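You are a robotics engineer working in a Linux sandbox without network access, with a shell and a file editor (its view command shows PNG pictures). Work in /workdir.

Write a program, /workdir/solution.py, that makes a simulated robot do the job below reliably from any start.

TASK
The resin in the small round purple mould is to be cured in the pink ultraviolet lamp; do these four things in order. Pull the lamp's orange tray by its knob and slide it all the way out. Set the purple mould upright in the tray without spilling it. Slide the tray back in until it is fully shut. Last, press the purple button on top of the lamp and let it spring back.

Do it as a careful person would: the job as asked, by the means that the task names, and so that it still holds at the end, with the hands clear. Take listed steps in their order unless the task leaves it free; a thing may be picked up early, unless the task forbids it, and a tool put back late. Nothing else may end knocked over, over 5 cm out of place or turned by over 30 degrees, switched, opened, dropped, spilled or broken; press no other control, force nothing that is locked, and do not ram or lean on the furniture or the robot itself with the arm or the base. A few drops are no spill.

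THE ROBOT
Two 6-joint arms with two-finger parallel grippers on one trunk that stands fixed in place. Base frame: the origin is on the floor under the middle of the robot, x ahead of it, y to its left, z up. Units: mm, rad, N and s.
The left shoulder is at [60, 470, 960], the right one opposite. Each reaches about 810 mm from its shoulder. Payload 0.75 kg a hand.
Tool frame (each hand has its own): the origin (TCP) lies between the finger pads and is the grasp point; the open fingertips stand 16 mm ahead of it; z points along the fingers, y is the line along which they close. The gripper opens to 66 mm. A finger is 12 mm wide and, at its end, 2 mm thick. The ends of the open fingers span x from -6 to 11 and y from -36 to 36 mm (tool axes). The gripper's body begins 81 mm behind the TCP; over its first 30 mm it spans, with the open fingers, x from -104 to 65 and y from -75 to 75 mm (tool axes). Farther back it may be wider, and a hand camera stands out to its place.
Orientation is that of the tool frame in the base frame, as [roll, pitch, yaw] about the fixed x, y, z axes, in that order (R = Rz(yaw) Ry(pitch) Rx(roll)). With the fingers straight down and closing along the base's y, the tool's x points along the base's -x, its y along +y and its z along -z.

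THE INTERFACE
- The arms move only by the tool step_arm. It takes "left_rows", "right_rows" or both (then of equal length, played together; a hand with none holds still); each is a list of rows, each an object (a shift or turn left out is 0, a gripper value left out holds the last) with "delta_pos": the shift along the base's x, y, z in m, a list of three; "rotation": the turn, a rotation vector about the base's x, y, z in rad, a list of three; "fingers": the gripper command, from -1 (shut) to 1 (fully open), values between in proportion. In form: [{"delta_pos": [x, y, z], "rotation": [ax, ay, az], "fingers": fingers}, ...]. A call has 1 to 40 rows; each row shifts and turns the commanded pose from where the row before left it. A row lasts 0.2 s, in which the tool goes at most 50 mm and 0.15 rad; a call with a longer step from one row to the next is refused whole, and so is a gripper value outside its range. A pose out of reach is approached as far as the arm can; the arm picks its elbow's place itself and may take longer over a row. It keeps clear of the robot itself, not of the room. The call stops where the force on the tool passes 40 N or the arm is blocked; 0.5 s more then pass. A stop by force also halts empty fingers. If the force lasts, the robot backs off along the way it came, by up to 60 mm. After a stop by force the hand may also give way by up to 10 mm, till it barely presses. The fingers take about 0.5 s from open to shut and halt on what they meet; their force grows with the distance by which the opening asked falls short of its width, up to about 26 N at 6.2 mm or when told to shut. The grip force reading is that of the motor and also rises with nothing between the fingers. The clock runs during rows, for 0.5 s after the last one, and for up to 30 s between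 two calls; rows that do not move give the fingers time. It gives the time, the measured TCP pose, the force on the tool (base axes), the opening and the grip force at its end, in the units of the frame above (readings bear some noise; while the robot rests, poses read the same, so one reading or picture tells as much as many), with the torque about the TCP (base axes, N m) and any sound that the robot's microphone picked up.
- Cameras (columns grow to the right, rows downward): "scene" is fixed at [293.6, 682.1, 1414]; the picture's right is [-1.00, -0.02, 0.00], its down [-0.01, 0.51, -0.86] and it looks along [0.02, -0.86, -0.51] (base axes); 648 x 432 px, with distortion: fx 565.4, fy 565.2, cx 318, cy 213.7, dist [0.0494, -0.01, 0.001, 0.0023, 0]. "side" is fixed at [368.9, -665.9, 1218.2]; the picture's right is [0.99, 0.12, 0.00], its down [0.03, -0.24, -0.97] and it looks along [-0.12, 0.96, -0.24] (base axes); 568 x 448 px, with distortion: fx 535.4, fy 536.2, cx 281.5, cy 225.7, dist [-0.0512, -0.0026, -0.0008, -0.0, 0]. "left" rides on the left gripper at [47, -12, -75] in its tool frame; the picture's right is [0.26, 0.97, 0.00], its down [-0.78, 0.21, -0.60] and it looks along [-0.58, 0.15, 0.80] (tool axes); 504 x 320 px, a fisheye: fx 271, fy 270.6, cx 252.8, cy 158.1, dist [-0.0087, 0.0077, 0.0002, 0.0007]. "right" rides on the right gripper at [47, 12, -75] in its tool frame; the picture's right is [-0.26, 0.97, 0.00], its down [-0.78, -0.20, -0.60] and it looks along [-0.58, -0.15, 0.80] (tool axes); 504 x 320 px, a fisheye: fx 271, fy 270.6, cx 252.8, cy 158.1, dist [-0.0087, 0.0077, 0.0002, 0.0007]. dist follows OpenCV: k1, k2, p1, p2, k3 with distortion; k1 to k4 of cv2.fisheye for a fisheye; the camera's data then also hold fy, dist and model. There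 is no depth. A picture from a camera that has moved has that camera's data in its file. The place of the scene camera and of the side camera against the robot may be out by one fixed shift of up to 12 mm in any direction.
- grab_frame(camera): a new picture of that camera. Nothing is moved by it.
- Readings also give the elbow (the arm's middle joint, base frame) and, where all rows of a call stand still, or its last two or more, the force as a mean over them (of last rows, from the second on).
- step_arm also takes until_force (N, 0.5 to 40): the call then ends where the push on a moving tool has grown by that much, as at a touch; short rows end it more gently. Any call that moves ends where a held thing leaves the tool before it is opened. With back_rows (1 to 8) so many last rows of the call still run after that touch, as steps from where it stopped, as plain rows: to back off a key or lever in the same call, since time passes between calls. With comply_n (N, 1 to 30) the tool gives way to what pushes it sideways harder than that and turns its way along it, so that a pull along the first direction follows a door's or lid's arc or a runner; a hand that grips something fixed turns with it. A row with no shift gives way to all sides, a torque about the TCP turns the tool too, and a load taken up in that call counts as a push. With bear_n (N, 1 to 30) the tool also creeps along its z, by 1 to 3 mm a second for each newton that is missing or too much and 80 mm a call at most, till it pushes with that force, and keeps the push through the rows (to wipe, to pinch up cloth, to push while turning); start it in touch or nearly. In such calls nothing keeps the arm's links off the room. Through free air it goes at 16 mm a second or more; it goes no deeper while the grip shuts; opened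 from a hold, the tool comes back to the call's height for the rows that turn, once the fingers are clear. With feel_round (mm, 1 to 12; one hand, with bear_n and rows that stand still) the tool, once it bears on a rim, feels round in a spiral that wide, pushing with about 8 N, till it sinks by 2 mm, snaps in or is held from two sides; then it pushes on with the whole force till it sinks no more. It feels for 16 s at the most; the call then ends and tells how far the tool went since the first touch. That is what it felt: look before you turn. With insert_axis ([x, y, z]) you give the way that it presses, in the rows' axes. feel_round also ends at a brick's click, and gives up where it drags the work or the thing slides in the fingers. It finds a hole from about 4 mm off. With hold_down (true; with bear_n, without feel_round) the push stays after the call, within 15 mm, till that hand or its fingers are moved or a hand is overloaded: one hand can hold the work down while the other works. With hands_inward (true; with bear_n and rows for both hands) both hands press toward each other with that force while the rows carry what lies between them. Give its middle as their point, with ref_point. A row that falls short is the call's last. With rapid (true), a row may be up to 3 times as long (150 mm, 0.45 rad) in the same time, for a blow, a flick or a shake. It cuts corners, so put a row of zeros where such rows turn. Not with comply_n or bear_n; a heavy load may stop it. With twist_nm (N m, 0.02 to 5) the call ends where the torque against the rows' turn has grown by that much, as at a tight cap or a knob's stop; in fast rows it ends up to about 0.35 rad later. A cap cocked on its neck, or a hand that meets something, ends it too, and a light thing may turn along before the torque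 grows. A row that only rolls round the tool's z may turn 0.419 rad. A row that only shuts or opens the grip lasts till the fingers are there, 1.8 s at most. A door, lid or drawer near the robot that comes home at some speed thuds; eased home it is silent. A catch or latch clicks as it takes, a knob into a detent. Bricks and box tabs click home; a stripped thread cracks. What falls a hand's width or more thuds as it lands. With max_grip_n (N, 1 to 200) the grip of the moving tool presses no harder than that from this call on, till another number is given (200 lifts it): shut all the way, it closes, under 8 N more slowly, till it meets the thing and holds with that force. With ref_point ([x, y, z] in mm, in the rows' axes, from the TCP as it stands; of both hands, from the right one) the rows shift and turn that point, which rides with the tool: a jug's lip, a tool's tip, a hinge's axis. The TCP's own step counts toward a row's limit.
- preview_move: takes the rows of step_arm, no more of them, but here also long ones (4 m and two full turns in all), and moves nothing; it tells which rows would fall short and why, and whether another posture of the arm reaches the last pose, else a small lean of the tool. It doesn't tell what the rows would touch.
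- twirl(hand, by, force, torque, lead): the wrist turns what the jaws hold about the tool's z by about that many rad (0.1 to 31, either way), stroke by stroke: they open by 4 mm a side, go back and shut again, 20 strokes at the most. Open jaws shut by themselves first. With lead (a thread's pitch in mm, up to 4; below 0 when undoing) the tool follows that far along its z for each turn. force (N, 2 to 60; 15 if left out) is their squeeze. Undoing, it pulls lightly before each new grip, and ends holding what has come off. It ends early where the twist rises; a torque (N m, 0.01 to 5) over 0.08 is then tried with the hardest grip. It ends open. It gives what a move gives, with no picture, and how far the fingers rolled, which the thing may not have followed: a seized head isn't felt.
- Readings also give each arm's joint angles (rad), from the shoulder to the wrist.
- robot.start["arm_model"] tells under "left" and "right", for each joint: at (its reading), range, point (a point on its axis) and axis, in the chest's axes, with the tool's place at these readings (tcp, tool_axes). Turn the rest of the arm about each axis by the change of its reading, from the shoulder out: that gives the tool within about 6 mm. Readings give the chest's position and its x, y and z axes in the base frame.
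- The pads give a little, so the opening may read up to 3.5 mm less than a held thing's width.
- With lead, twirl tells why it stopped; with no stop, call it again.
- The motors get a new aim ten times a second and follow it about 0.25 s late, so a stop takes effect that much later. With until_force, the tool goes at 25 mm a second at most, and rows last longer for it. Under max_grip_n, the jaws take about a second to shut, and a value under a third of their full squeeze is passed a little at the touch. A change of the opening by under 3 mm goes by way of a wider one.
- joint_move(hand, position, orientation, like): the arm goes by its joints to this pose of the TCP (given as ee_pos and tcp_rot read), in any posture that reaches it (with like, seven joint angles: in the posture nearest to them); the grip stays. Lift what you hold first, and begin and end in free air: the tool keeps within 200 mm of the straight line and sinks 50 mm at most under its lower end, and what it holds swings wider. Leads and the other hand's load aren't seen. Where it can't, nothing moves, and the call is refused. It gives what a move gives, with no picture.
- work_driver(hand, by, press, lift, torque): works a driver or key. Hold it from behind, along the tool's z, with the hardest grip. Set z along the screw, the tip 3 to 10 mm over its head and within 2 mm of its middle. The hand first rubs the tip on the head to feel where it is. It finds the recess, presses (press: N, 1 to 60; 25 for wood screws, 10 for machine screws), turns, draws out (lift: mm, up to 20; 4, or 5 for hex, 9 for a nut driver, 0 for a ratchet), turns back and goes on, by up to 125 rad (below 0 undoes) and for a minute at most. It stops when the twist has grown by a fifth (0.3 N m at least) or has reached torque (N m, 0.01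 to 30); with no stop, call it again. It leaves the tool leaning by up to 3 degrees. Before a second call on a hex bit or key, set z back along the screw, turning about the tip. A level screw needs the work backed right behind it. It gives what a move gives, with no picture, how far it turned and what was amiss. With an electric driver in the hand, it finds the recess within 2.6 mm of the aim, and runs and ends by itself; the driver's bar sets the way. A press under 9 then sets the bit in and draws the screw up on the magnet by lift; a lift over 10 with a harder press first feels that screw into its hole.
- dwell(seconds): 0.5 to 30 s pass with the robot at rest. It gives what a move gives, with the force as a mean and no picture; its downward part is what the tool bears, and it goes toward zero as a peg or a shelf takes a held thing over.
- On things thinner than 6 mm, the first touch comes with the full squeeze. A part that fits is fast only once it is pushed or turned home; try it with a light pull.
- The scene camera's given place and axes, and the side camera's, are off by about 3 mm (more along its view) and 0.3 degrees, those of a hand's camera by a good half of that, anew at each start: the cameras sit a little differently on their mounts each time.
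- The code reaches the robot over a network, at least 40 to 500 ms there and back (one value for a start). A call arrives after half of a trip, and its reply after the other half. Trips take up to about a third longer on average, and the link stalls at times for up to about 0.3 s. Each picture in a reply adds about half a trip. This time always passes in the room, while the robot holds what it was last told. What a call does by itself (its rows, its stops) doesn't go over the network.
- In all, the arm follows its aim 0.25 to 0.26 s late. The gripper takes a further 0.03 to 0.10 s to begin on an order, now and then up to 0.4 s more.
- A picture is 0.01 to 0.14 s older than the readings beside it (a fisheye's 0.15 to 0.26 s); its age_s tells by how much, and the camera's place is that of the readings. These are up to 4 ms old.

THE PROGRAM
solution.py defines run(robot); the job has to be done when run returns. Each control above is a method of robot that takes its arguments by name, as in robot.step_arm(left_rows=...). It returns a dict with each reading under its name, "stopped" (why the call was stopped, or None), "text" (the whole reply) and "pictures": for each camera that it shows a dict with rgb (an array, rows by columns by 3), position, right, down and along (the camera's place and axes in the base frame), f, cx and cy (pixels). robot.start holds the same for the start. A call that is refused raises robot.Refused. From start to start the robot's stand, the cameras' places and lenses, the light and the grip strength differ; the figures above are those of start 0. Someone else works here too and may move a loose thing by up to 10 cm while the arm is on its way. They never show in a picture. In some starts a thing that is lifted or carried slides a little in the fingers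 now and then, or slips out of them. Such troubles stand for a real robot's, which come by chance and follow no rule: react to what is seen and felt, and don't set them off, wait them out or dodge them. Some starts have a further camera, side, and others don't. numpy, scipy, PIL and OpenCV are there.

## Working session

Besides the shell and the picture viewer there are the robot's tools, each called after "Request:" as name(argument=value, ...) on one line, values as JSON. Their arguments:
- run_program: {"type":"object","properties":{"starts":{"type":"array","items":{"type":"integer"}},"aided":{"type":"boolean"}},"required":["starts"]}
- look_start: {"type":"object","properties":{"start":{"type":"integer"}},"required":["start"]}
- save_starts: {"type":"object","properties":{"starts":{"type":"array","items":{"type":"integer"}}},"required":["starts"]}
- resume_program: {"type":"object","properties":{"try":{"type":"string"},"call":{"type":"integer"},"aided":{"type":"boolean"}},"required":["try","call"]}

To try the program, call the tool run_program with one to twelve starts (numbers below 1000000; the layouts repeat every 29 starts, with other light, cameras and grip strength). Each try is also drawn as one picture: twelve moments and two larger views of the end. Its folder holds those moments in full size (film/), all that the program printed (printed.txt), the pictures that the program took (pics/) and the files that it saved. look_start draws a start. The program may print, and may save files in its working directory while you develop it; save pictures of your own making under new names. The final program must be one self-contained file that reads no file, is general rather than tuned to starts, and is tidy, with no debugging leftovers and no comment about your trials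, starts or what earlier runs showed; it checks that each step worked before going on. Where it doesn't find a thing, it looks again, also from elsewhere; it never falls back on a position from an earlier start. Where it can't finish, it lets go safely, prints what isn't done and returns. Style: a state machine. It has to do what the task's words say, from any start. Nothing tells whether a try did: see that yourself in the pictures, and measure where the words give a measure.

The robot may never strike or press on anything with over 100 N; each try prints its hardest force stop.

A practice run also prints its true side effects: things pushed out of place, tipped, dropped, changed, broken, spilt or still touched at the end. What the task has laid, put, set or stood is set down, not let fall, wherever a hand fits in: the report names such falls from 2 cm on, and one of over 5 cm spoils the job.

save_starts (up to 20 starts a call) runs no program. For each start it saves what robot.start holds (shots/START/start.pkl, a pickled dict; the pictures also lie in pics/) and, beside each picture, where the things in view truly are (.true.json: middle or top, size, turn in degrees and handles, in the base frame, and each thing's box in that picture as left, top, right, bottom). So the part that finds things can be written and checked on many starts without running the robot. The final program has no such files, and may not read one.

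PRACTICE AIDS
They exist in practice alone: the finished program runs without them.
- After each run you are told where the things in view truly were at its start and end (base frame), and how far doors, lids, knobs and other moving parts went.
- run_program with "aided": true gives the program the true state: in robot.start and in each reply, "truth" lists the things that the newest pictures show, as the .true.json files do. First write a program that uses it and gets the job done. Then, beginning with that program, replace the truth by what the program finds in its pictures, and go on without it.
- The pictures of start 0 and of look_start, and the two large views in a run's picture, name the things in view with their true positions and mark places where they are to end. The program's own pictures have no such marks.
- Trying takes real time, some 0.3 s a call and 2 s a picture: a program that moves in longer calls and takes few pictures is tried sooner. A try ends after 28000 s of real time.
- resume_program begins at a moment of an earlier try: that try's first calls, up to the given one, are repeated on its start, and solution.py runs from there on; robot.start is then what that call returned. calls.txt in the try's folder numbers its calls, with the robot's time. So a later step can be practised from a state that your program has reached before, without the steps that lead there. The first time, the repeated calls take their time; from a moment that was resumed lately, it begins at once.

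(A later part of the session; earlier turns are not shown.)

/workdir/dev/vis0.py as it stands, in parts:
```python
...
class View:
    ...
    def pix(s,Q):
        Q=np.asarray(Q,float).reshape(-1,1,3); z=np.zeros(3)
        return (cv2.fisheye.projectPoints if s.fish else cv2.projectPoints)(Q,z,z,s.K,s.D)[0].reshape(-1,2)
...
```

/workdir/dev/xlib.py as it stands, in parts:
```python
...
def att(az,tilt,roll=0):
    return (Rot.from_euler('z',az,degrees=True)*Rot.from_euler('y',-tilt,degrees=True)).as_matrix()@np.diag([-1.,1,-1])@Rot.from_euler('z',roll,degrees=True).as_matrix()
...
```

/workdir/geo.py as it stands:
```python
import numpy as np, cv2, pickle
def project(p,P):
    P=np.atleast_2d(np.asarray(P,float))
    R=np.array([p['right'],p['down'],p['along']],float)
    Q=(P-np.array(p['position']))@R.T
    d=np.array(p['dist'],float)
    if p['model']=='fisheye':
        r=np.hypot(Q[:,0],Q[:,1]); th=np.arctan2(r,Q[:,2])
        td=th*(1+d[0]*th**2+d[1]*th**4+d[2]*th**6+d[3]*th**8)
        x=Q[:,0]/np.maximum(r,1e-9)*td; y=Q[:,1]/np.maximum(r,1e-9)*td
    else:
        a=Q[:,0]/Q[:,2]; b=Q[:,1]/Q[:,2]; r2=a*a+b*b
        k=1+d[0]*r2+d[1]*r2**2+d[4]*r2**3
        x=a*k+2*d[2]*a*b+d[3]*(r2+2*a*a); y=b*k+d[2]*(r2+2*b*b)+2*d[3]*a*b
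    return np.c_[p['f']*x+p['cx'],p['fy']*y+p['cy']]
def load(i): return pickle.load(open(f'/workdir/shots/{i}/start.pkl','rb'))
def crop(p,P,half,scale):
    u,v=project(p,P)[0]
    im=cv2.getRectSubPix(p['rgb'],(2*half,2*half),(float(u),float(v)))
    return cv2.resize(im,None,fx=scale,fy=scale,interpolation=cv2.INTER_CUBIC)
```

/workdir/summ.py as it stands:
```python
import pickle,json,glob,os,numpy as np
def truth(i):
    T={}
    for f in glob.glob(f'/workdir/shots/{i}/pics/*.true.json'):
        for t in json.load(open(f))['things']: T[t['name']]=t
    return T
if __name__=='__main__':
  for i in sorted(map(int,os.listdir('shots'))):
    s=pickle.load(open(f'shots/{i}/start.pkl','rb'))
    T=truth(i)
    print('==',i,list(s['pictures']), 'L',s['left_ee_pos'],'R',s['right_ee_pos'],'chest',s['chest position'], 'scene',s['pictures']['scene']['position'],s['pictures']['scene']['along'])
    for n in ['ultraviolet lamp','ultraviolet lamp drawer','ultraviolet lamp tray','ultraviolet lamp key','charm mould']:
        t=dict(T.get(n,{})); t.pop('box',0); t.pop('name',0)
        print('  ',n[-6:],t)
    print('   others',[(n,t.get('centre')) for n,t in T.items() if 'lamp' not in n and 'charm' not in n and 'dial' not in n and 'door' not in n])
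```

View /tmp/a.png

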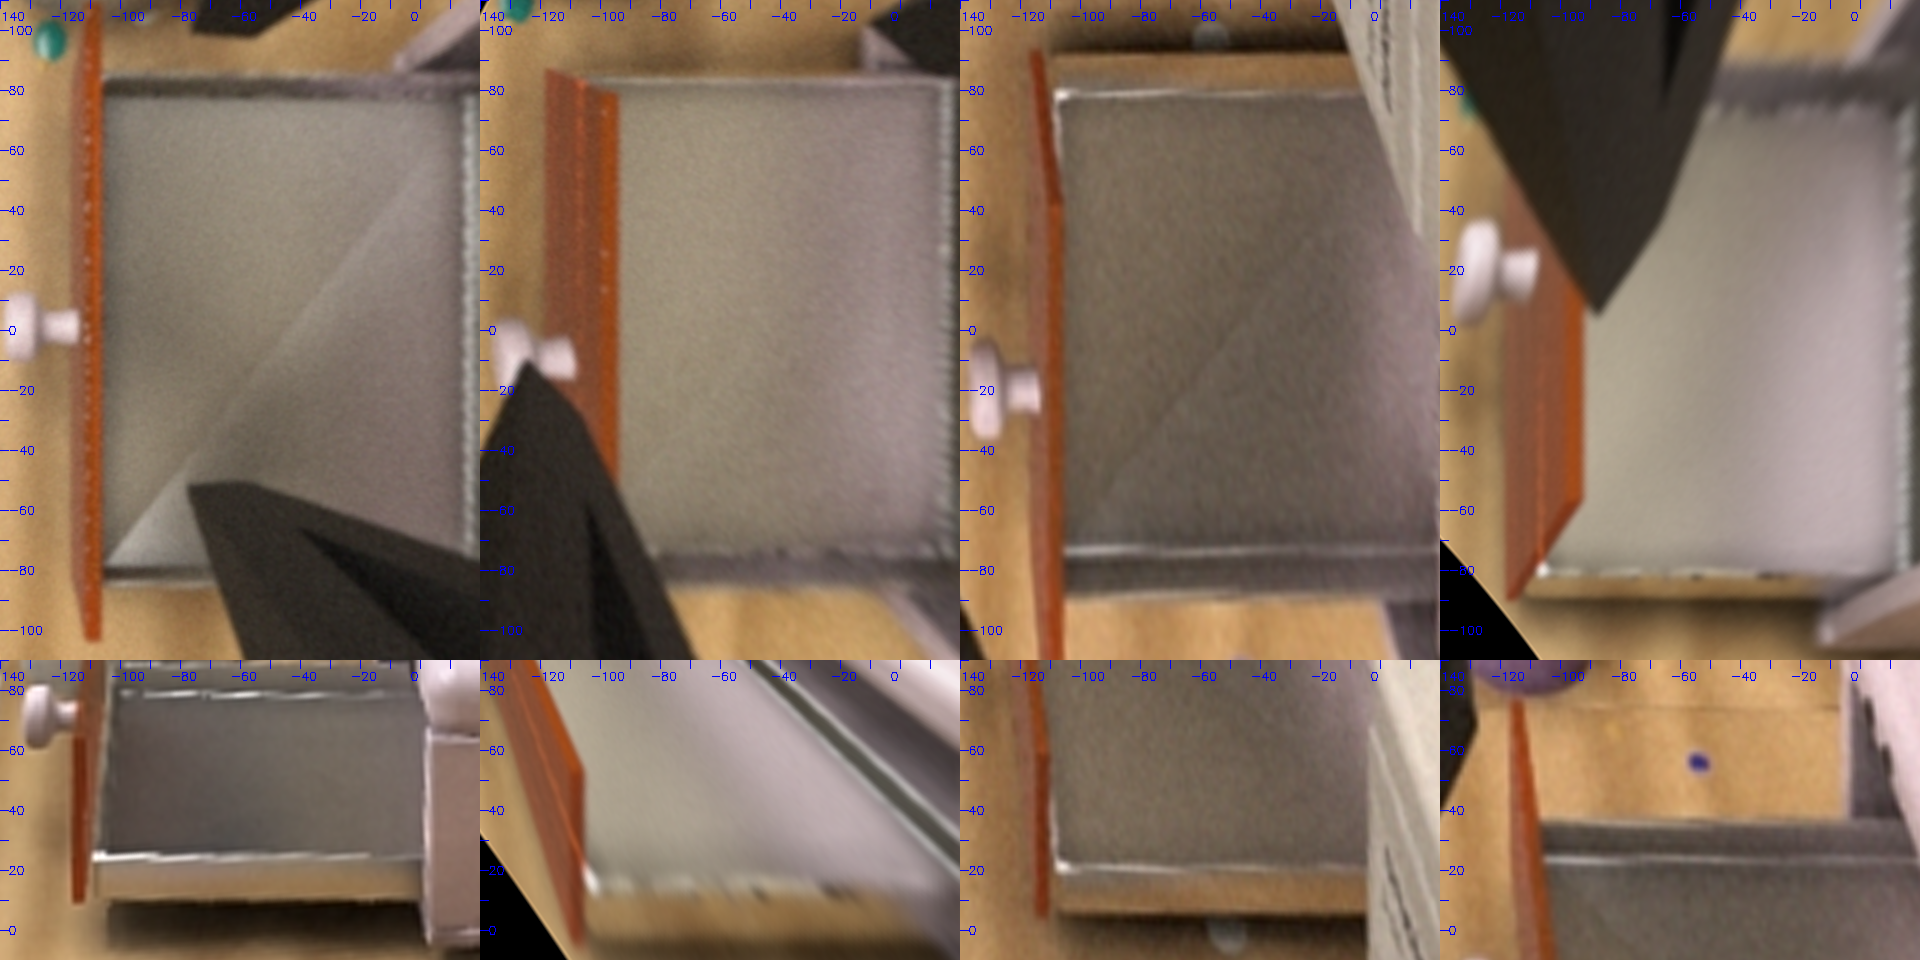

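```bash
cd /workdir/dev; cat > rect3.py <<'E'
from vis0 import *
L=pickle.load(open('/workdir/runs/003_start0/log.pkl','rb'))
def rect(i,o,U,V,nu,nv,k=4):
    p=L[i][1]['pictures']['side']; v=View(p); j=i
    while 'right_ee_pos' not in L[j][1]: j-=1
    r=L[j][1]; T=np.array(r['right_ee_pos']); R=Rot.from_euler('xyz',r['right_tcp_rot']).as_matrix()
    g=np.stack(np.meshgrid(np.arange(nu*k)/k,np.arange(nv*k)/k),-1).reshape(-1,2)
    P=(np.array(o)+g[:,:1]*np.array(U)+g[:,1:]*np.array(V))@R.T+T
    uv=v.pix((P-v.pos-[-1.3,6.3,-1.7])@v.R).reshape(nv*k,nu*k,2).astype('f4'); im=cv2.remap((255*(p['rgb']/255)**.55).astype('u1'),uv[...,0],uv[...,1],cv2.INTER_CUBIC)
    for ax,(W,n) in enumerate(((U,nu),(V,nv))):
        j=np.argmax(np.abs(W))
        for t in range(n):
            val=o[j]+t*W[j]
            if val%10==0:
                for s in range(0,1000,10*k):
                    cv2.circle(im,(t*k,s) if ax==0 else (s,t*k),1,(0,0,255))
                a=(t*k,0) if ax==0 else (0,t*k); b=(t*k,8) if ax==0 else (8,t*k)
                if val%20==0: cv2.putText(im,str(int(val)),(b[0]-10,b[1]+12) if ax==0 else (b[0],b[1]+4),0,.4,(255,0,0))
    return im
a=[rect(4,[80,-45,-150],[-1,0,0],[0,0,1],200,180),rect(6,[15,90,-150],[0,-1,0],[0,0,1],180,180),rect(8,[10,50,-150],[0,-1,0],[0,0,1],100,180)]
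cv2.imwrite('/tmp/a.png',np.hstack(a)[...,::-1])
E
python3 rect3.py
```

```text
(no output)
```

View /tmp/a.png

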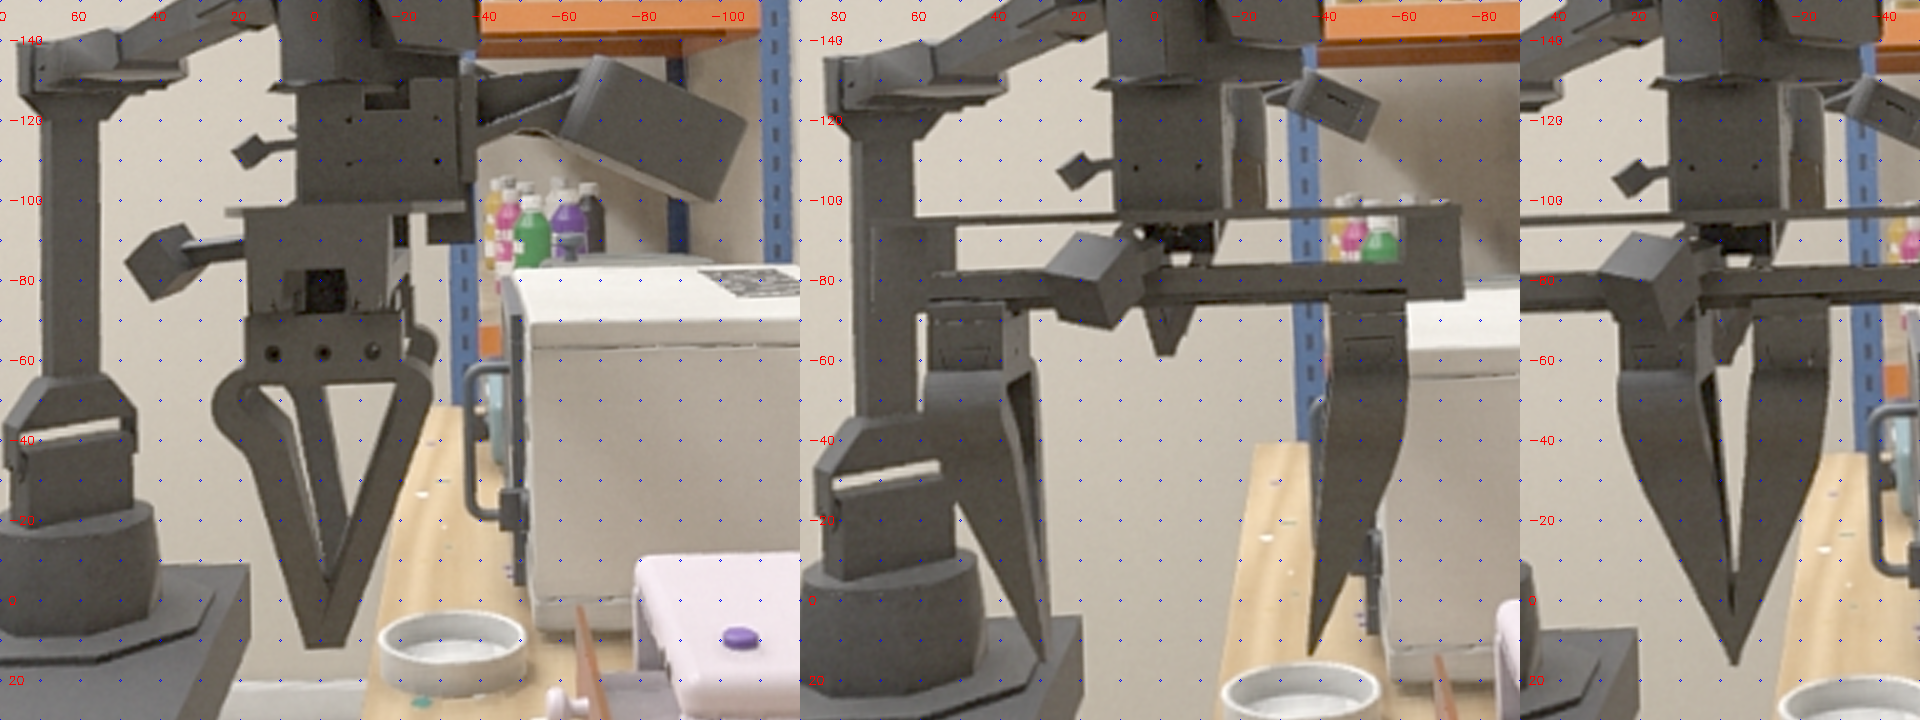

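```bash
cd /workdir/dev; cat > clr.py <<'E'
import numpy as np, itertools
from xlib import att
def hullpts(V,n=9):
    V=np.array(V,float); t=np.linspace(0,1,n)[:,None]
    return np.vstack([a*(1-t)+b*t for a,b in itertools.combinations(V,2)])
def box(x,y,z): return [(a,b,c) for a in x for b in y for c in z]
def hand(w,side):
    P={}
    for s in(1,-1):
        secs=[(16,-6,7,2),(-38,-24,25,26),(-50,-28,28,26),(-77,-20,20,26)]
        q=[]
        for a,b in zip(secs,secs[1:]): q.append(hullpts([(x,s*(w/2+y),c[0]) for c in(a,b) for x in c[1:3] for y in(0,c[3])],12))
        P['f%+d'%s]=np.vstack(q)
    P['rail']=hullpts(box([-21,21],[-75,75],[-77,-100]),20)
    P['cam']=hullpts(box([35,65],[side*12-14,side*12+14],[-68,-95]))
    P['mount']=hullpts(box([-104,-55],[-22,22],[-92,-135]))
    return P
OB={'panel':([-116,-86,14],[-111.5,86,68]),'lid':([0,-100,8],[150,100,95]),'lipR':([-110,-83,14],[18,-80,28]),'lipL':([-110,80,14],[18,83,28]),'key':([26,-69,95],[44,-51,102])}
def dist(P,o):
    lo,hi=map(np.array,o); d=np.maximum(lo-P,P-hi)
    return (np.linalg.norm(np.maximum(d,0),axis=1)+np.minimum(d.max(1),0)).min()
def clear(H,R,T):
    return min((dist(p@R.T+T,o),k,n) for k,p in H.items() for n,o in OB.items())
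if __name__=='__main__':
  H=hand(62,1)
  for name,O in[('A',(465,120)),('C',(515,70)),('B',(515,20))]:
    for flip in(0,180):
      for lim in (595,585):
        best=[]
        for th in(10,15,20,25,30,35,40,45):
          for ph in(-10,0,10,20,30,40,50):
            R=att(ph,th,flip)
            for dx in(-68,-62,-56,-50,-44,-38):
              for dy in(-30,-38):
                T=np.array([dx,dy,16+13.])-R@[0,0,8]
                W=T+[O[0],O[1],860]-200*R[:,2]-[60,-470,960]; r=np.linalg.norm(W)
                if r<lim and r>lim-15: best.append((clear(H,R,T),th,ph,dx,dy,round(r)))
        best.sort(reverse=True); print(name,flip,lim,[(round(float(b[0][0]),1),)+b[0][1:]+b[1:] for b in best[:3]])
E
time python3 clr.py
```

```text
A 0 595 [(0.8, 'cam', 'panel', 30, 20, -38, -38, 593), (-0.1, 'f+1', 'panel', 35, 10, -44, -38, 593), (-0.4, 'f-1', 'lid', 25, 40, -38, -38, 591)]
A 0 585 [(-1.5, 'cam', 'panel', 30, 30, -38, -38, 582), (-1.6, 'f+1', 'panel', 30, 20, -62, -38, 582), (-1.7, 'f+1', 'panel', 25, 40, -56, -38, 582)]
A 180 595 [(1.4, 'f+1', 'lipR', 30, 20, -38, -38, 593), (0.7, 'f-1', 'panel', 40, 10, -38, -30, 593), (0.7, 'f-1', 'panel', 40, 10, -38, -38, 585)]
A 180 585 [(-0.3, 'f-1', 'panel', 35, 20, -38, -38, 580), (-1.1, 'f-1', 'panel', 30, 30, -38, -38, 582), (-1.6, 'f-1', 'panel', 30, 30, -68, -30, 575)]
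C 0 595 [(4.6, 'f+1', 'panel', 30, 10, -44, -30, 591), (3.1, 'f+1', 'panel', 40, 0, -44, -30, 587), (2.9, 'f+1', 'panel', 35, 0, -50, -30, 593)]
C 0 585 [(2.3, 'f-1', 'lipR', 25, 30, -38, -38, 583), (1.2, 'f-1', 'lipR', 40, 0, -44, -38, 580), (1.1, 'f-1', 'lipR', 30, 10, -44, -38, 584)]
C 180 595 [(7.7, 'f+1', 'lipR', 30, 10, -38, -30, 594), (7.6, 'f+1', 'lipR', 40, 0, -38, -30, 590), (5.5, 'f-1', 'panel', 35, 10, -38, -30, 582)]
C 180 585 [(5.5, 'f-1', 'panel', 35, 10, -38, -30, 582), (3.4, 'f-1', 'panel', 30, 20, -38, -30, 582), (2.9, 'f-1', 'panel', 45, 0, -38, -30, 582)]
B 0 595 [(11.3, 'f-1', 'lipR', 15, 0, -50, -30, 593), (11.3, 'f-1', 'lipR', 15, 0, -56, -30, 590), (11.3, 'f+1', 'panel', 15, 0, -62, -30, 586)]
B 0 585 [(10.9, 'f-1', 'lipR', 20, 0, -50, -30, 582), (10.9, 'f-1', 'lipR', 20, 0, -56, -30, 578), (10.1, 'f-1', 'lipR', 25, 0, -44, -30, 574)]
B 180 595 [(13.3, 'f+1', 'lipR', 25, -10, -38, -30, 591), (11.5, 'f-1', 'panel', 10, 0, -68, -30, 594), (11.5, 'f+1', 'lipR', 15, 0, -50, -30, 593)]
B 180 585 [(11.1, 'f+1', 'lipR', 20, 0, -50, -30, 582), (11.1, 'f+1', 'lipR', 20, 0, -56, -30, 578), (10.4, 'f+1', 'lipR', 25, 0, -38, -30, 578)]
real	0m1.902s
user	0m2.067s
sys	0m0.032s
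```

```bash
cd /workdir/dev; cat > kin.py <<'E'
import numpy as np, pickle
from scipy.spatial.transform import Rotation as Rot
np.set_printoptions(precision=2,suppress=True,linewidth=200)
def fk(M,q):
    R=np.eye(3); t=np.zeros(3); ax=[];pt=[]
    for j in range(7):
        a=np.array(M['axis'][j]);p=np.array(M['point'][j])
        ax.append(R@a); pt.append(R@p+t)
        if not a.any(): continue
        Q=Rot.from_rotvec(a/np.linalg.norm(a)*(q[j]-M['at'][j])).as_matrix()
        t=R@(p-Q@p)+t; R=R@Q
    P=R@M['tcp']+t
    J=np.array([np.r_[np.cross(a,P-p),a] for a,p in zip(ax,pt)]).T[:,[0,1,3,4,5,6]]
    return P+[0,0,960],R@np.array(M['tool_axes']).T,J
if __name__=='__main__':
    L=pickle.load(open('/workdir/runs/004_start0/log.pkl','rb')); M=L[0][1]['arm_model']; prev={h:np.array(L[0][1][h+'_joint angles']) for h in M}; pc=None
    for i,(t,r,c) in enumerate(L):
        if t!='go': continue
        for h in M:
            q=np.array(r[h+'_joint angles']); dq=(q-prev[h])[[0,1,3,4,5,6]]; prev[h]=q
            if np.abs(dq).max()<.008 or 19<i<27: continue
            P,R,J=fk(M[h],q); p=np.array(r[h+'_ee_pos']); Rr=Rot.from_euler('xyz',r[h+'_tcp_rot']).as_matrix()
            e=np.r_[c[h][0]-p,Rot.from_matrix(c[h][1]@Rr.T).as_rotvec()]
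            print(i,h[0],''.join('+' if d>.004 else '-' if d<-.004 else '0' for d in dq),np.degrees(np.linalg.solve(J,e)),np.linalg.norm(P-p).round(1))
E
python3 kin.py; python3 - <<'E'
import sys; sys.path.insert(0,'/workdir')
from geo import *
rows=[]
for h,cs in (('left',((168,92),(335,132))),('right',((168,132),(335,88)))):
  for c in cs:
    rows.append(np.hstack([cv2.resize((255*(cv2.getRectSubPix(load(i)['pictures'][h]['rgb'],(50,50),c)/255)**.6).astype('u1'),None,fx=3.6,fy=3.6,interpolation=cv2.INTER_CUBIC) for i in range(10)]))
M=np.vstack(rows).copy(); M[90::180]=(255,0,0); M[:,90::180]=(255,0,0)
cv2.imwrite('/tmp/a.png',M[...,::-1])
E
```

```text
1 r --+0-- [ 0.1  -1.02  0.8  -0.24 -0.64  0.08] 0.4
2 l +++--+ [-0.08  1.06 -0.45  0.12 -0.03 -0.04] 0.3
4 l -++--+ [-0.28  1.12 -0.8   0.33  0.05 -0.16] 0.4
6 l -+---- [-0.29  1.29 -2.    0.43  0.24 -0.6 ] 0.5
7 l -+-00- [-0.22  1.09 -1.86  0.6   0.75 -0.54] 0.9
10 l -+0--+ [-0.14  1.19 -1.28  0.26  0.28 -0.08] 1.0
11 l 0+-000 [-0.2   1.06 -1.84  0.55  0.38 -0.51] 0.3
12 l 00-00- [-0.19  0.92 -1.84  0.82  0.79 -0.85] 0.5
16 l 00-++- [-0.17  0.86 -1.62  0.28  0.75 -0.14] 0.7
19 l +-+-0+ [ 0.25  0.29 -0.93  0.78  0.72 -0.1 ] 0.4
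27 l +-+-++ [ 0.5  -0.33 -0.8   1.07  0.87 -0.29] 0.5
28 l +-+-++ [ 0.78 -0.31 -0.7   1.36  0.68 -0.15] 0.2
32 l 000+0- [-0.2   0.28 -1.46  1.01  0.32 -0.72] 0.2
34 l +-0++- [-0.04 -0.98 -1.13  0.75  0.61 -0.65] 0.6
36 l +--++- [-0.17 -0.61 -1.66  0.75  0.62 -0.66] 0.5
38 l -+-++- [-0.32  1.02 -1.42  0.6   0.8  -0.24] 0.4
40 l -+-++- [-0.17  1.2  -1.77  0.46  1.14 -0.35] 0.7
42 l --+--- [ 0.26 -0.98 -0.14 -0.87 -0.3   0.29] 0.4
44 l ----++ [-0.2  -0.76 -0.54 -0.06  0.3   0.29] 0.3
47 r ++---- [ 0.74  1.06 -0.97 -1.3  -0.58  0.9 ] 0.5
49 r -+-+0- [ 0.23  1.11 -1.58 -1.19 -0.07  0.65] 0.6
51 r -+++-- [ 0.09 -1.41  0.58 -0.69 -1.68 -0.1 ] 0.3
53 r +-+-++ [ 0.24 -0.76 -1.09 -0.97  0.34  0.8 ] 0.5
54 r -0-++- [ 0.47 -0.65  0.87 -1.72 -1.95  1.09] 0.4
55 r +0--+- [-0.14 -0.65  1.8  -0.02 -3.26 -0.1 ] 0.7
58 r ++--+- [  -0.14  103.77 -207.11   -3.24   96.73  -30.42] 0.7
```

View /tmp/a.png

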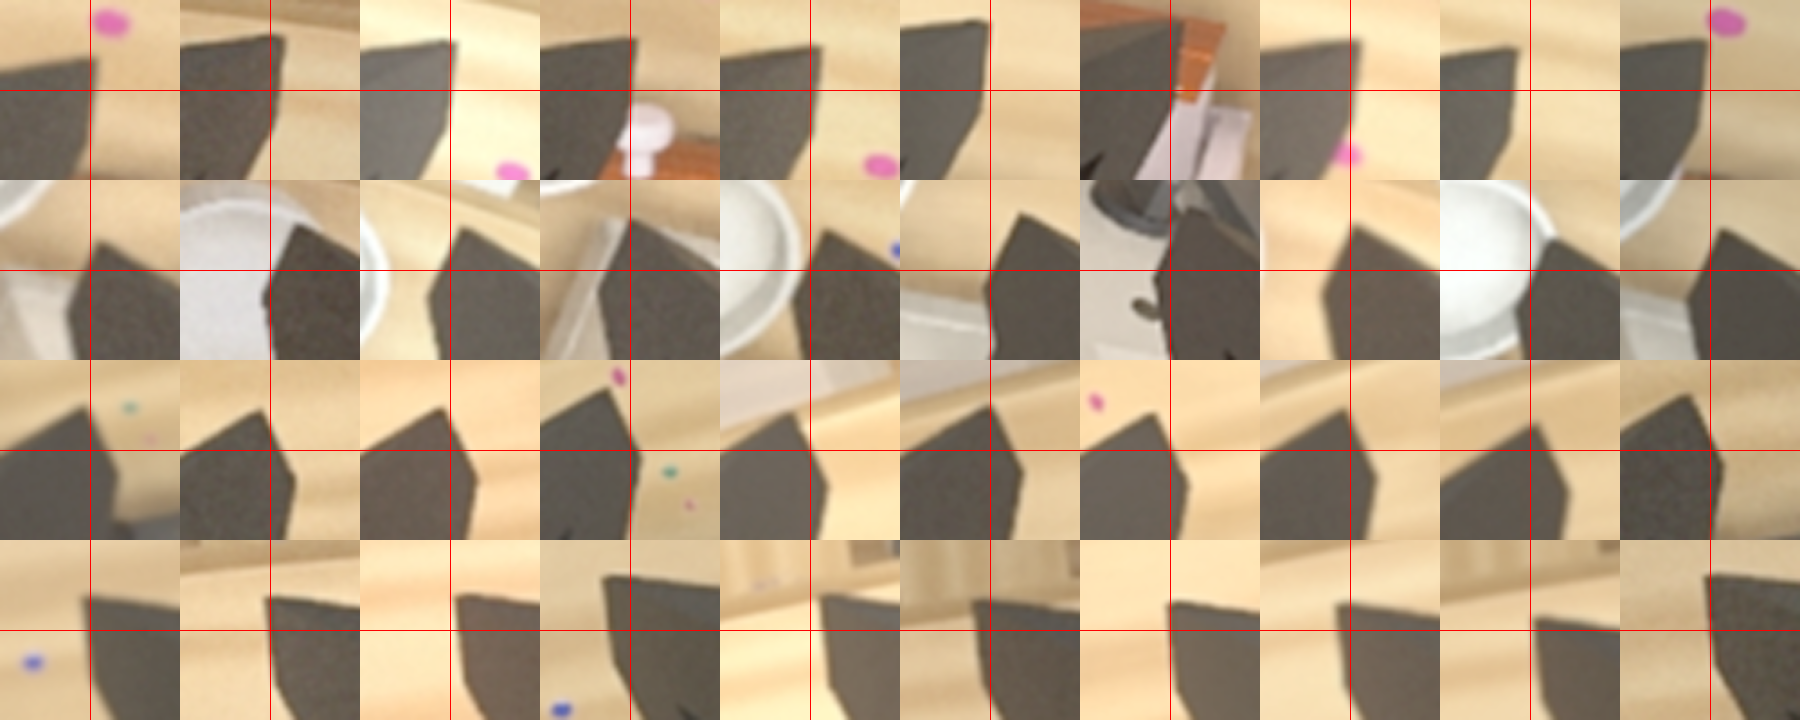

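```bash
cd /workdir/dev; cat > p1_head.py <<'E'
"""Cure the purple mould in the ultraviolet lamp.

A state machine pulls the lamp's tray out, sets the mould in it, shuts the tray
and presses the button.  Things are found by fitting their known shapes to
colour outlines in the pictures.  A fit in a hand camera's picture also shows
how far that hand truly leans from its reading, so every fine move is aimed by
the camera of the hand that makes it.

Units are mm, degrees and N.  The lamp's own frame has its origin on the bench
under the middle of its front, x into the lamp, y to the left and z up.
"""
import itertools
from dataclasses import dataclass, replace

import cv2
import numpy as np
from scipy.spatial.transform import Rotation

UP = np.array([0.0, 0.0, 1.0])


class Trouble(Exception):
    """A step did not work."""


# ------------------------------------------------------------------ geometry

def unit(v):
    return v / (np.linalg.norm(v, axis=-1, keepdims=True) + 1e-12)


def turn(vector):
    """The rotation matrix of a rotation vector in degrees."""
    return cv2.Rodrigues(np.radians(np.asarray(vector, float)))[0]


def turn_vector(matrix):
    return Rotation.from_matrix(matrix).as_rotvec(degrees=True)


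def attitude(heading, lean, flipped=False):
    """Tool axes for fingers that point down, lean towards a heading and close level.

    The hand camera is under the leaning hand, or over it if the hand is flipped.
    """
    down = np.diag([1.0, -1.0, -1.0] if flipped else [-1.0, 1.0, -1.0])
    return turn(heading * UP) @ turn([0, -lean, 0]) @ down


def box(xs, ys, zs):
    return np.array(list(itertools.product(xs, ys, zs)), float)


def lathe(profile):
    """Points of a round body about z, from its (radius, height) profile."""
    a = np.linspace(0, 2 * np.pi, 36, endpoint=False)
    return np.vstack([np.c_[r * np.cos(a), r * np.sin(a), np.full(a.size, z)] for r, z in profile])


# -------------------------------------------------------------------- shapes

TRAVEL = 110.0
TRAY_FLOOR = 16.0
TRAY_LIP = 28.0
TRAY_HALF_WIDTH = 80.0
KNOB = np.array([-22.0, 0.0, 40.0])
KNOB_WIDTH = 22.0
BUTTON = np.array([35.0, -60.0, 101.5])
BUTTON_STROKE = 3.0
MOULD_RADIUS = 26.2
MOULD_HEIGHT = 18.0

PANEL_SHAPE = box([-6, -1.5], [-85.5, 85.5], [14.2, 67.7])
KNOB_SHAPE = KNOB + lathe([(7, -6), (9.8, -4.8), (10.9, -2), (10.9, 2), (9.8, 4.8), (7, 6)])[:, [2, 0, 1]]
BUTTON_SHAPE = BUTTON + lathe([(9, -6.5), (9, -1.5), (7.5, 0)])
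MOULD_SHAPE = lathe([(MOULD_RADIUS - 1, 0), (MOULD_RADIUS, 1),
                     (MOULD_RADIUS, MOULD_HEIGHT - 1), (MOULD_RADIUS - 1, MOULD_HEIGHT)])


@dataclass(frozen=True)
class Lamp:
    """Where the lamp stands and how far its tray is out."""
    origin: np.ndarray
    yaw: float
    out: float

    @property
    def axes(self):
        return turn(self.yaw * UP)

    def to_base(self, points):
        return np.asarray(points, float) @ self.axes.T + self.origin

    def to_own(self, points):
        return (np.asarray(points, float) - self.origin) @ self.axes

    def on_tray(self, points):
        return self.to_base(np.asarray(points, float) - [self.out, 0, 0])

    def shapes(self):
        return {"panel": self.on_tray(PANEL_SHAPE), "knob": self.on_tray(KNOB_SHAPE),
                "button": self.to_base(BUTTON_SHAPE)}


E
cat > p2_vision.py <<'E'
# -------------------------------------------------------------------- vision

class Picture:
    """One camera picture, sorted into colours, with the camera's geometry.

    pivot is the point about which the camera may be turned off its reading,
    skew the best guess of that turn and slack how unsure the guess is.
    """

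    def __init__(self, shot, pivot=None, skew=(0, 0, 0), slack=0.3):
        self.position = np.array(shot["position"], float)
        self.pivot = self.position if pivot is None else pivot
        self.skew, self.slack = np.array(skew, float), slack
        u, _, vt = np.linalg.svd(np.array([shot["right"], shot["down"], shot["along"]], float).T)
        self.axes = u @ vt
        self.focal = float(shot["f"])
        self.matrix = np.array([[self.focal, 0, shot["cx"]],
                                [0, shot.get("fy", self.focal), shot["cy"]], [0, 0, 1]], float)
        self.lens = cv2.fisheye if shot.get("model") == "fisheye" else cv2
        self.distortion = np.array(shot.get("dist", np.zeros(4)), float)

        rgb = np.asarray(shot["rgb"], np.float32)
        self.light = (rgb / 255) ** 2.2
        soft = cv2.GaussianBlur(rgb, (0, 0), 0.8) + 6
        red, blue = np.log(soft[..., 0] / soft[..., 1]), np.log(soft[..., 2] / soft[..., 1])
        lit = soft.max(axis=2) > 62
        # Wood, walls and greys share one level of magenta, which sets the white balance.
        magenta = red + 0.6 * blue
        plain = lit & (blue < -0.2) & (red < 0.36) & (soft[..., 1] > 90)
        if plain.mean() > 0.01:
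            magenta -= np.median(magenta[plain])
        self.dark = ~lit
        self.pale = lit & (blue > -0.17) & (blue < 0.15) & (red < 0.35)
        self.masks = {"panel": lit & (red > 0.36) & (blue < -0.15) & (magenta > 0.1),
                      "knob": self.pale & (magenta > 0.03),
                      "button": lit & (blue > 0.27) & (magenta > 0.35) & (red < 0.55),
                      "mould": lit & (blue > 0.04) & (magenta > 0.17) & (red < 0.45)}

    def place(self, skew=None):
        """The camera's position and axes once it is turned by skew."""
        rotation = turn(self.skew if skew is None else skew)
        return self.pivot + rotation @ (self.position - self.pivot), rotation @ self.axes

    def local(self, points, skew=None):
        position, axes = self.place(skew)
        return (points - position) @ axes

    def rays(self, pixels):
        """Unit rays through pixels, in the camera's axes."""
        flat = self.lens.undistortPoints(np.array(pixels, float).reshape(-1, 1, 2),
                                         self.matrix, self.distortion).reshape(-1, 2)
        return unit(np.c_[flat, np.ones(len(flat))])

    def sight_line(self, pixel):
        position, axes = self.place()
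        return position, axes @ self.rays(pixel)[0]

    def sample(self, mask, points, skew=None):
        """The mask's value at each point's pixel; False outside the picture."""
        local = self.local(points.reshape(-1, 3), skew)
        pixels = self.lens.projectPoints(local.reshape(-1, 1, 3), np.zeros(3), np.zeros(3),
                                         self.matrix, self.distortion)[0].reshape(-1, 2)
        u, v = np.clip(np.round(pixels), -1, mask.shape[::-1]).astype(int).T
        ahead = unit(local)[:, 2] > 0.5
        return (np.pad(mask, 1)[v + 1, u + 1] & ahead).reshape(points.shape[:-1])

    def blobs(self, colour, smallest=15):
        """Each patch of a colour as (mask, middle pixel), the largest first."""
        count, labels, stats, middles = cv2.connectedComponentsWithStats(self.masks[colour].astype(np.uint8))
        order = sorted(range(1, count), key=lambda i: -stats[i, cv2.CC_STAT_AREA])
        return [(labels == i, middles[i]) for i in order[:25] if stats[i, cv2.CC_STAT_AREA] >= smallest]

    def outline(self, mask):
        """Rays through a mask's rim, found to a fraction of a pixel.

        Stretches along the picture's border or the black robot are left out.
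        """
        mask = mask.astype(np.uint8)
        contours = cv2.findContours(mask, cv2.RETR_EXTERNAL, cv2.CHAIN_APPROX_NONE)[0]
        rim = np.vstack(contours).reshape(-1, 2) if contours else np.zeros((0, 2), int)
        rim = rim[((rim > 3) & (rim < np.array(mask.shape[::-1]) - 4)).all(axis=1)]
        if len(rim) == 0:
            return np.zeros((0, 3))
        rim = rim[::len(rim) // 400 + 1]
        rows, columns = np.gradient(cv2.GaussianBlur(mask.astype(np.float32), (0, 0), 1.5))
        normals = -unit(np.c_[columns[rim[:, 1], rim[:, 0]], rows[rim[:, 1], rim[:, 0]]])
        rim = rim + 0.5 * normals
        steps = np.arange(-3, 3.1, 0.5)
        for _ in range(2):
            grid = (rim[:, None] + steps[:, None] * normals[:, None]).astype(np.float32)
            profile = cv2.remap(self.light, grid, None, cv2.INTER_LINEAR, borderMode=cv2.BORDER_REPLICATE)
            inside, outside = profile[:, :2].mean(1, keepdims=True), profile[:, -2:].mean(1, keepdims=True)
            contrast = inside - outside
            share = ((profile - outside) * contrast).sum(2) / ((contrast ** 2).sum(2) + 1e-9)
            rim = rim + normals * (np.clip(share, 0, 1).mean(1, keepdims=True) - 0.5) * 0.5 * steps.size
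        rim = rim[outside[:, 0].max(axis=1) > (65 / 255) ** 2.2]
        return self.rays(rim) if len(rim) else np.zeros((0, 3))

    def misses(self, shape, rays, skew=None):
        """By how many pixels each ray passes outside a convex shape's silhouette."""
        corners = unit(self.local(shape, skew))
        middle = unit(corners.mean(axis=0))
        across = unit(np.cross(middle, [0.0, 1.0, 0.0]))
        flat = corners @ np.c_[across, np.cross(middle, across)] / (corners @ middle)[:, None]
        hull = corners[cv2.convexHull(np.float32(flat * 1000), returnPoints=False)[:, 0]]
        sides = unit(np.cross(hull, np.roll(hull, -1, axis=0)))
        sides *= -np.sign(sides @ middle)[:, None]
        return (rays @ sides.T).max(axis=1) * self.focal

    def outline_near(self, colour, shape, gate, skew=None):
        """The outline of the patches that lie about where a shape is expected and are not too large for it."""
        local = self.local(shape, skew)
        span = np.linalg.norm(np.ptp(shape, axis=0)) / np.linalg.norm(local.mean(axis=0)) * self.focal
        mask = np.zeros(self.dark.shape, bool)
        for blob, middle in self.blobs(colour, min(max(0.004 * span ** 2, 12), 80)):
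            if blob.sum() < span ** 2 and self.misses(shape, self.rays(middle), skew)[0] < gate:
                mask |= blob
        return self.outline(mask)


def fit(picture, shapes_of, outlines, start, prior, slack, scales):
    """Robust least squares of shapes on outlines.

    The last three values are the camera's skew and the rest go to shapes_of.
    Returns the values and, for each shape, which outline points they explain.
    """
    def misses(values):
        shapes = shapes_of(values[:-3])
        return [picture.misses(shapes[name], rays, values[-3:]) for name, rays in outlines.items()]

    values, stiffness = np.array(start, float), 4.0 / np.asarray(slack, float) ** 2
    for scale in scales:
        now = np.concatenate(misses(values))
        slopes = np.array([(np.concatenate(misses(values + step)) - now) / 0.02
                           for step in 0.02 * np.eye(values.size)])
        weighted = slopes / (1 + (now / scale) ** 2) ** (1 if scale > 2 else 2)
        values -= np.linalg.solve(weighted @ slopes.T + np.diag(stiffness),
                                  weighted @ now + stiffness * (values - prior))
    return values, {name: np.abs(miss) < 1.5 for name, miss in zip(outlines, misses(values))}


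ROUGH = (30, 20, 12, 8, 5, 3, 3)
FINE = (12, 8, 5, 3, 3, 2, 1.5, 1.2, 1.2, 1.2)


@dataclass(frozen=True)
class Sighting:
    """What a fit found, the camera's skew and the names of the parts that it saw."""
    thing: object
    skew: np.ndarray
    parts: frozenset


def fit_lamp(picture, guess, yaw_slack, out_slack):
    """Refines a guess of the lamp on the panel, the knob and the button; None if they don't match."""
    def lamp_of(values):
        return Lamp(values[:3], values[3], values[4])

    prior = values = np.r_[guess.origin, guess.yaw, guess.out, picture.skew]
    slack = np.r_[30, 30, 30, yaw_slack, out_slack, [picture.slack] * 3]
    for names, gate, scales in ((("panel", "button"), 40, ROUGH), (("panel", "button", "knob"), 12, FINE)):
        shapes = lamp_of(values).shapes()
        outlines = {name: picture.outline_near(name, shapes[name], gate, values[-3:]) for name in names}
        outlines = {name: rays for name, rays in outlines.items() if len(rays) >= 8}
        if not outlines:
            return None
        values, hits = fit(picture, lambda v: lamp_of(v).shapes(), outlines, values, prior, slack, scales)
    parts = frozenset(name for name, hit in hits.items() if hit.mean() > 0.5)
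    if not parts or np.linalg.norm(values[-3:]) > 12:
        return None
    return Sighting(lamp_of(values), values[-3:], parts)


def search_lamp(picture):
    """Looks for the lamp anywhere in a picture: a purple button on a pale lid, behind an orange panel."""
    panel = box([-4], np.linspace(-80, 80, 9), [32, 48, 63])
    lid = box([15, 75, 135], [-85, -30, 30, 85], [95])
    yaws, outs = np.arange(-45, 46, 7.5), np.arange(0, TRAVEL + 1, 10)
    best_score, best = 0, None
    for _, middle in picture.blobs("button")[:8]:
        position, line = picture.sight_line(middle)
        ranges = np.geomspace(150, 1800, 70)
        buttons = position + ranges[:, None] * line
        for yaw in yaws:
            axes = turn(yaw * UP)
            origins = buttons - axes @ BUTTON
            lids = origins[:, None] + lid @ axes.T
            for i in np.flatnonzero(picture.sample(picture.pale | picture.dark, lids).mean(axis=1) > 0.7):
                points = origins[i] + (panel - outs[:, None, None] * [1, 0, 0]) @ axes.T
                orange = picture.sample(picture.masks["panel"], points).mean(axis=1)
                hidden = picture.sample(picture.dark, points).mean(axis=1)
                scores = np.where(orange > 0.35, (2 * orange + hidden - 1) / ranges[i], 0)
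                if scores.max() > best_score:
                    best_score, best = scores.max(), Lamp(origins[i], yaw, outs[scores.argmax()])
    seen = best and fit_lamp(picture, best, 20, 30)
    return seen if seen and {"panel", "button"} <= seen.parts else None


def fit_mould(picture, blob, guess, slack=40):
    """Fits the upright mould to a purple patch; the sighting holds the middle of its foot."""
    rays = picture.outline(blob)
    if len(rays) < 25:
        return None
    prior = np.r_[guess, picture.skew]
    values, hits = fit(picture, lambda foot: {"mould": MOULD_SHAPE + foot}, {"mould": rays}, prior, prior,
                       np.r_[[slack] * 3, [picture.slack] * 3], ROUGH + FINE[-4:])
    explained = rays[hits["mould"]]
    if len(explained) < 0.55 * len(rays):
        return None
    # Only an outline that goes well round the mould tells its distance.
    middle = unit(picture.local(values[:3] + UP * MOULD_HEIGHT / 2, values[-3:]))
    if np.linalg.norm(unit(explained - middle).mean(axis=0)) > 0.75:
        return None
    return Sighting(values[:3], values[-3:], frozenset(hits))


def search_mould(picture, level, tolerance):
    """Looks for the mould anywhere in a picture, with its foot near a given height."""
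    for blob, middle in picture.blobs("mould", 120):
        position, line = picture.sight_line(middle)
        if line[2] > -0.1:
            continue
        guess = position + line * (level + MOULD_HEIGHT / 2 - position[2]) / line[2] - UP * MOULD_HEIGHT / 2
        seen = fit_mould(picture, blob, guess)
        if seen and abs(seen.thing[2] - level) < tolerance:
            return seen
    return None


E
cat > t_survey.py <<'E'
import sys,time,pickle; sys.path.insert(0,'/workdir')
from summ import truth
exec(open('/workdir/dev/p1_head.py').read()+open('/workdir/dev/p2_vision.py').read())
np.set_printoptions(precision=1,suppress=True,linewidth=200)
import collections; E=collections.defaultdict(list); t0=time.time()
for i in range(40):
    s=pickle.load(open(f'/workdir/shots/{i}/start.pkl','rb')); T=truth(i)
    O=np.array(T['ultraviolet lamp']['centre'])+[-75,0,-47]; M=np.array(T['charm mould']['centre'])-[0,0,9]
    for c,shot in s['pictures'].items():
        hand=c in('left','right')
        p=Picture(shot,np.array(s[c+'_ee_pos']),slack=4) if hand else Picture(shot)
        a=search_lamp(p); b=search_mould(p,860,60)
        E[c,'lamp'].append(np.r_[a.thing.origin-O,a.thing.yaw,a.thing.out-30] if a else np.full(5,np.nan))
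        E[c,'mould'].append(b.thing-M if b else np.full(3,np.nan))
print((time.time()-t0)/160)
for k,v in sorted(E.items()):
    v=np.array(v); ok=~np.isnan(v[:,0]); print(k,ok.sum(),'mean',np.nanmean(v,0),'std',np.nanstd(v,0),'max',np.nanmax(np.abs(v),0),'missed',np.flatnonzero(~ok) if ok.sum()>28 else '', 'bad',np.flatnonzero(np.abs(v).max(1)>30))
E
python3 t_survey.py
```

```text
0.40863088667392733
('left', 'lamp') 16 mean [19.5  9.  21.4  0.2  4.7] std [ 6.2 14.3  8.8  3.   2.4] max [27.4 30.8 32.9  5.5  9.2] missed  bad [ 1 27 31]
('left', 'mould') 32 mean [-0.1 -1.6 -2. ] std [12.   8.9  7.4] max [34.  18.3 15.2] missed [ 1  6 14 23 27 30 37 39] bad [12]
('right', 'lamp') 15 mean [  4.2 -12.7  22.5   0.    0.3] std [21.2 10.7  6.5  2.6  5.9] max [43.7 34.6 34.6  5.3 12.5] missed  bad [ 8 20 27 30 34]
('right', 'mould') 40 mean [ 1.7 -3.4 -5.3] std [13.3 11.6  7.8] max [33.5 28.4 19.9] missed [] bad [18]
('scene', 'lamp') 40 mean [-0.6  0.   2.2 -0.  -0.2] std [16.7 41.6 39.6  0.6  3.8] max [ 77.8 232.3 214.3   2.5  19.6] missed [] bad [ 8 10 11 18 26 35 37 38 39]
('scene', 'mould') 38 mean [ 1.9  2.1 -6.5] std [ 6.5 11.5 12.2] max [14.6 33.8 55.2] missed [19 25] bad [ 8 18]
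('side', 'lamp') 38 mean [-2.8 -1.1  4.1 -0.1 -0.7] std [15.8 31.  14.2  1.   3.6] max [53.8 90.3 41.7  4.7 15.9] missed [16 37] bad [ 0  8 10 19 25 32 35]
('side', 'mould') 40 mean [ 9.8 -2.8  1.7] std [34.1 24.3  3.4] max [131.8  86.3   9.5] missed [] bad [13 27 31]
```

```bash
cd /workdir/dev; cat > ov.py <<'E'
import sys,time,pickle; sys.path.insert(0,'/workdir')
exec(open('/workdir/dev/p1_head.py').read()+open('/workdir/dev/p2_vision.py').read())
np.set_printoptions(precision=1,suppress=True,linewidth=200)
def pix(p,loc): return p.lens.projectPoints(np.array(loc,float).reshape(-1,1,3),np.zeros(3),np.zeros(3),p.matrix,p.distortion)[0].reshape(-1,2)
def draw(p,shapes,skew=None,k=3,half=None,centre=None,label='',pts=True):
    im=cv2.resize((255*p.light**(1/2.2)).astype('u1'),None,fx=k,fy=k,interpolation=cv2.INTER_CUBIC)
    for name,S in shapes.items():
        c=unit(p.local(S,skew)); q=c[:,:2]/c[:,2:]; h=c[cv2.convexHull(np.float32(q*1000),returnPoints=False)[:,0]]
        q=np.concatenate([a*(1-np.linspace(0,1,12)[:,None])+b*np.linspace(0,1,12)[:,None] for a,b in zip(h,np.roll(h,-1,0))])
        cv2.polylines(im,[np.int32(((pix(p,q)+.5)*k-.5)*16)],True,(0,255,0),1,cv2.LINE_AA,4)
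        if pts and name in p.masks:
            r=p.outline_near(name,S,12,skew)
            if len(r):
                for u in pix(p,r): cv2.circle(im,tuple(np.int32((u+.5)*k)),1,(0,0,255),-1)
    if half:
        u=pix(p,p.local(centre,skew))[0]*k; im=cv2.getRectSubPix(im,(2*half*k,2*half*k),tuple(map(float,u)))
    cv2.putText(im,label,(5,20),0,.6,(255,255,0),2)
    return im
def sheet(ims,n,path='/tmp/a.png'):
    H=max(i.shape[0] for i in ims);W=max(i.shape[1] for i in ims)
    ims=[np.pad(i,((0,H-i.shape[0]),(0,W-i.shape[1]),(0,0))) for i in ims]
    while len(ims)%n: ims.append(ims[0]*0)
    cv2.imwrite(path,np.vstack([np.hstack(ims[j:j+n]) for j in range(0,len(ims),n)])[...,::-1])
E
python3 - <<'E'
exec(open('/workdir/dev/ov.py').read())
ims=[]
for i,c in [(8,'scene'),(10,'scene'),(11,'scene'),(18,'scene'),(0,'side'),(8,'side'),(10,'side'),(1,'left')]:
    s=pickle.load(open(f'/workdir/shots/{i}/start.pkl','rb')); shot=s['pictures'][c]
    p=Picture(shot,np.array(s[c+'_ee_pos']),slack=4) if c=='left' else Picture(shot)
    a=search_lamp(p); ims.append(draw(p,a.thing.shapes(),a.skew,3,80,a.thing.to_base([-10,-10,50]),f'{i} {c} {a.thing.origin}'))
sheet(ims,4)
E
```

```text
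(no output)
```

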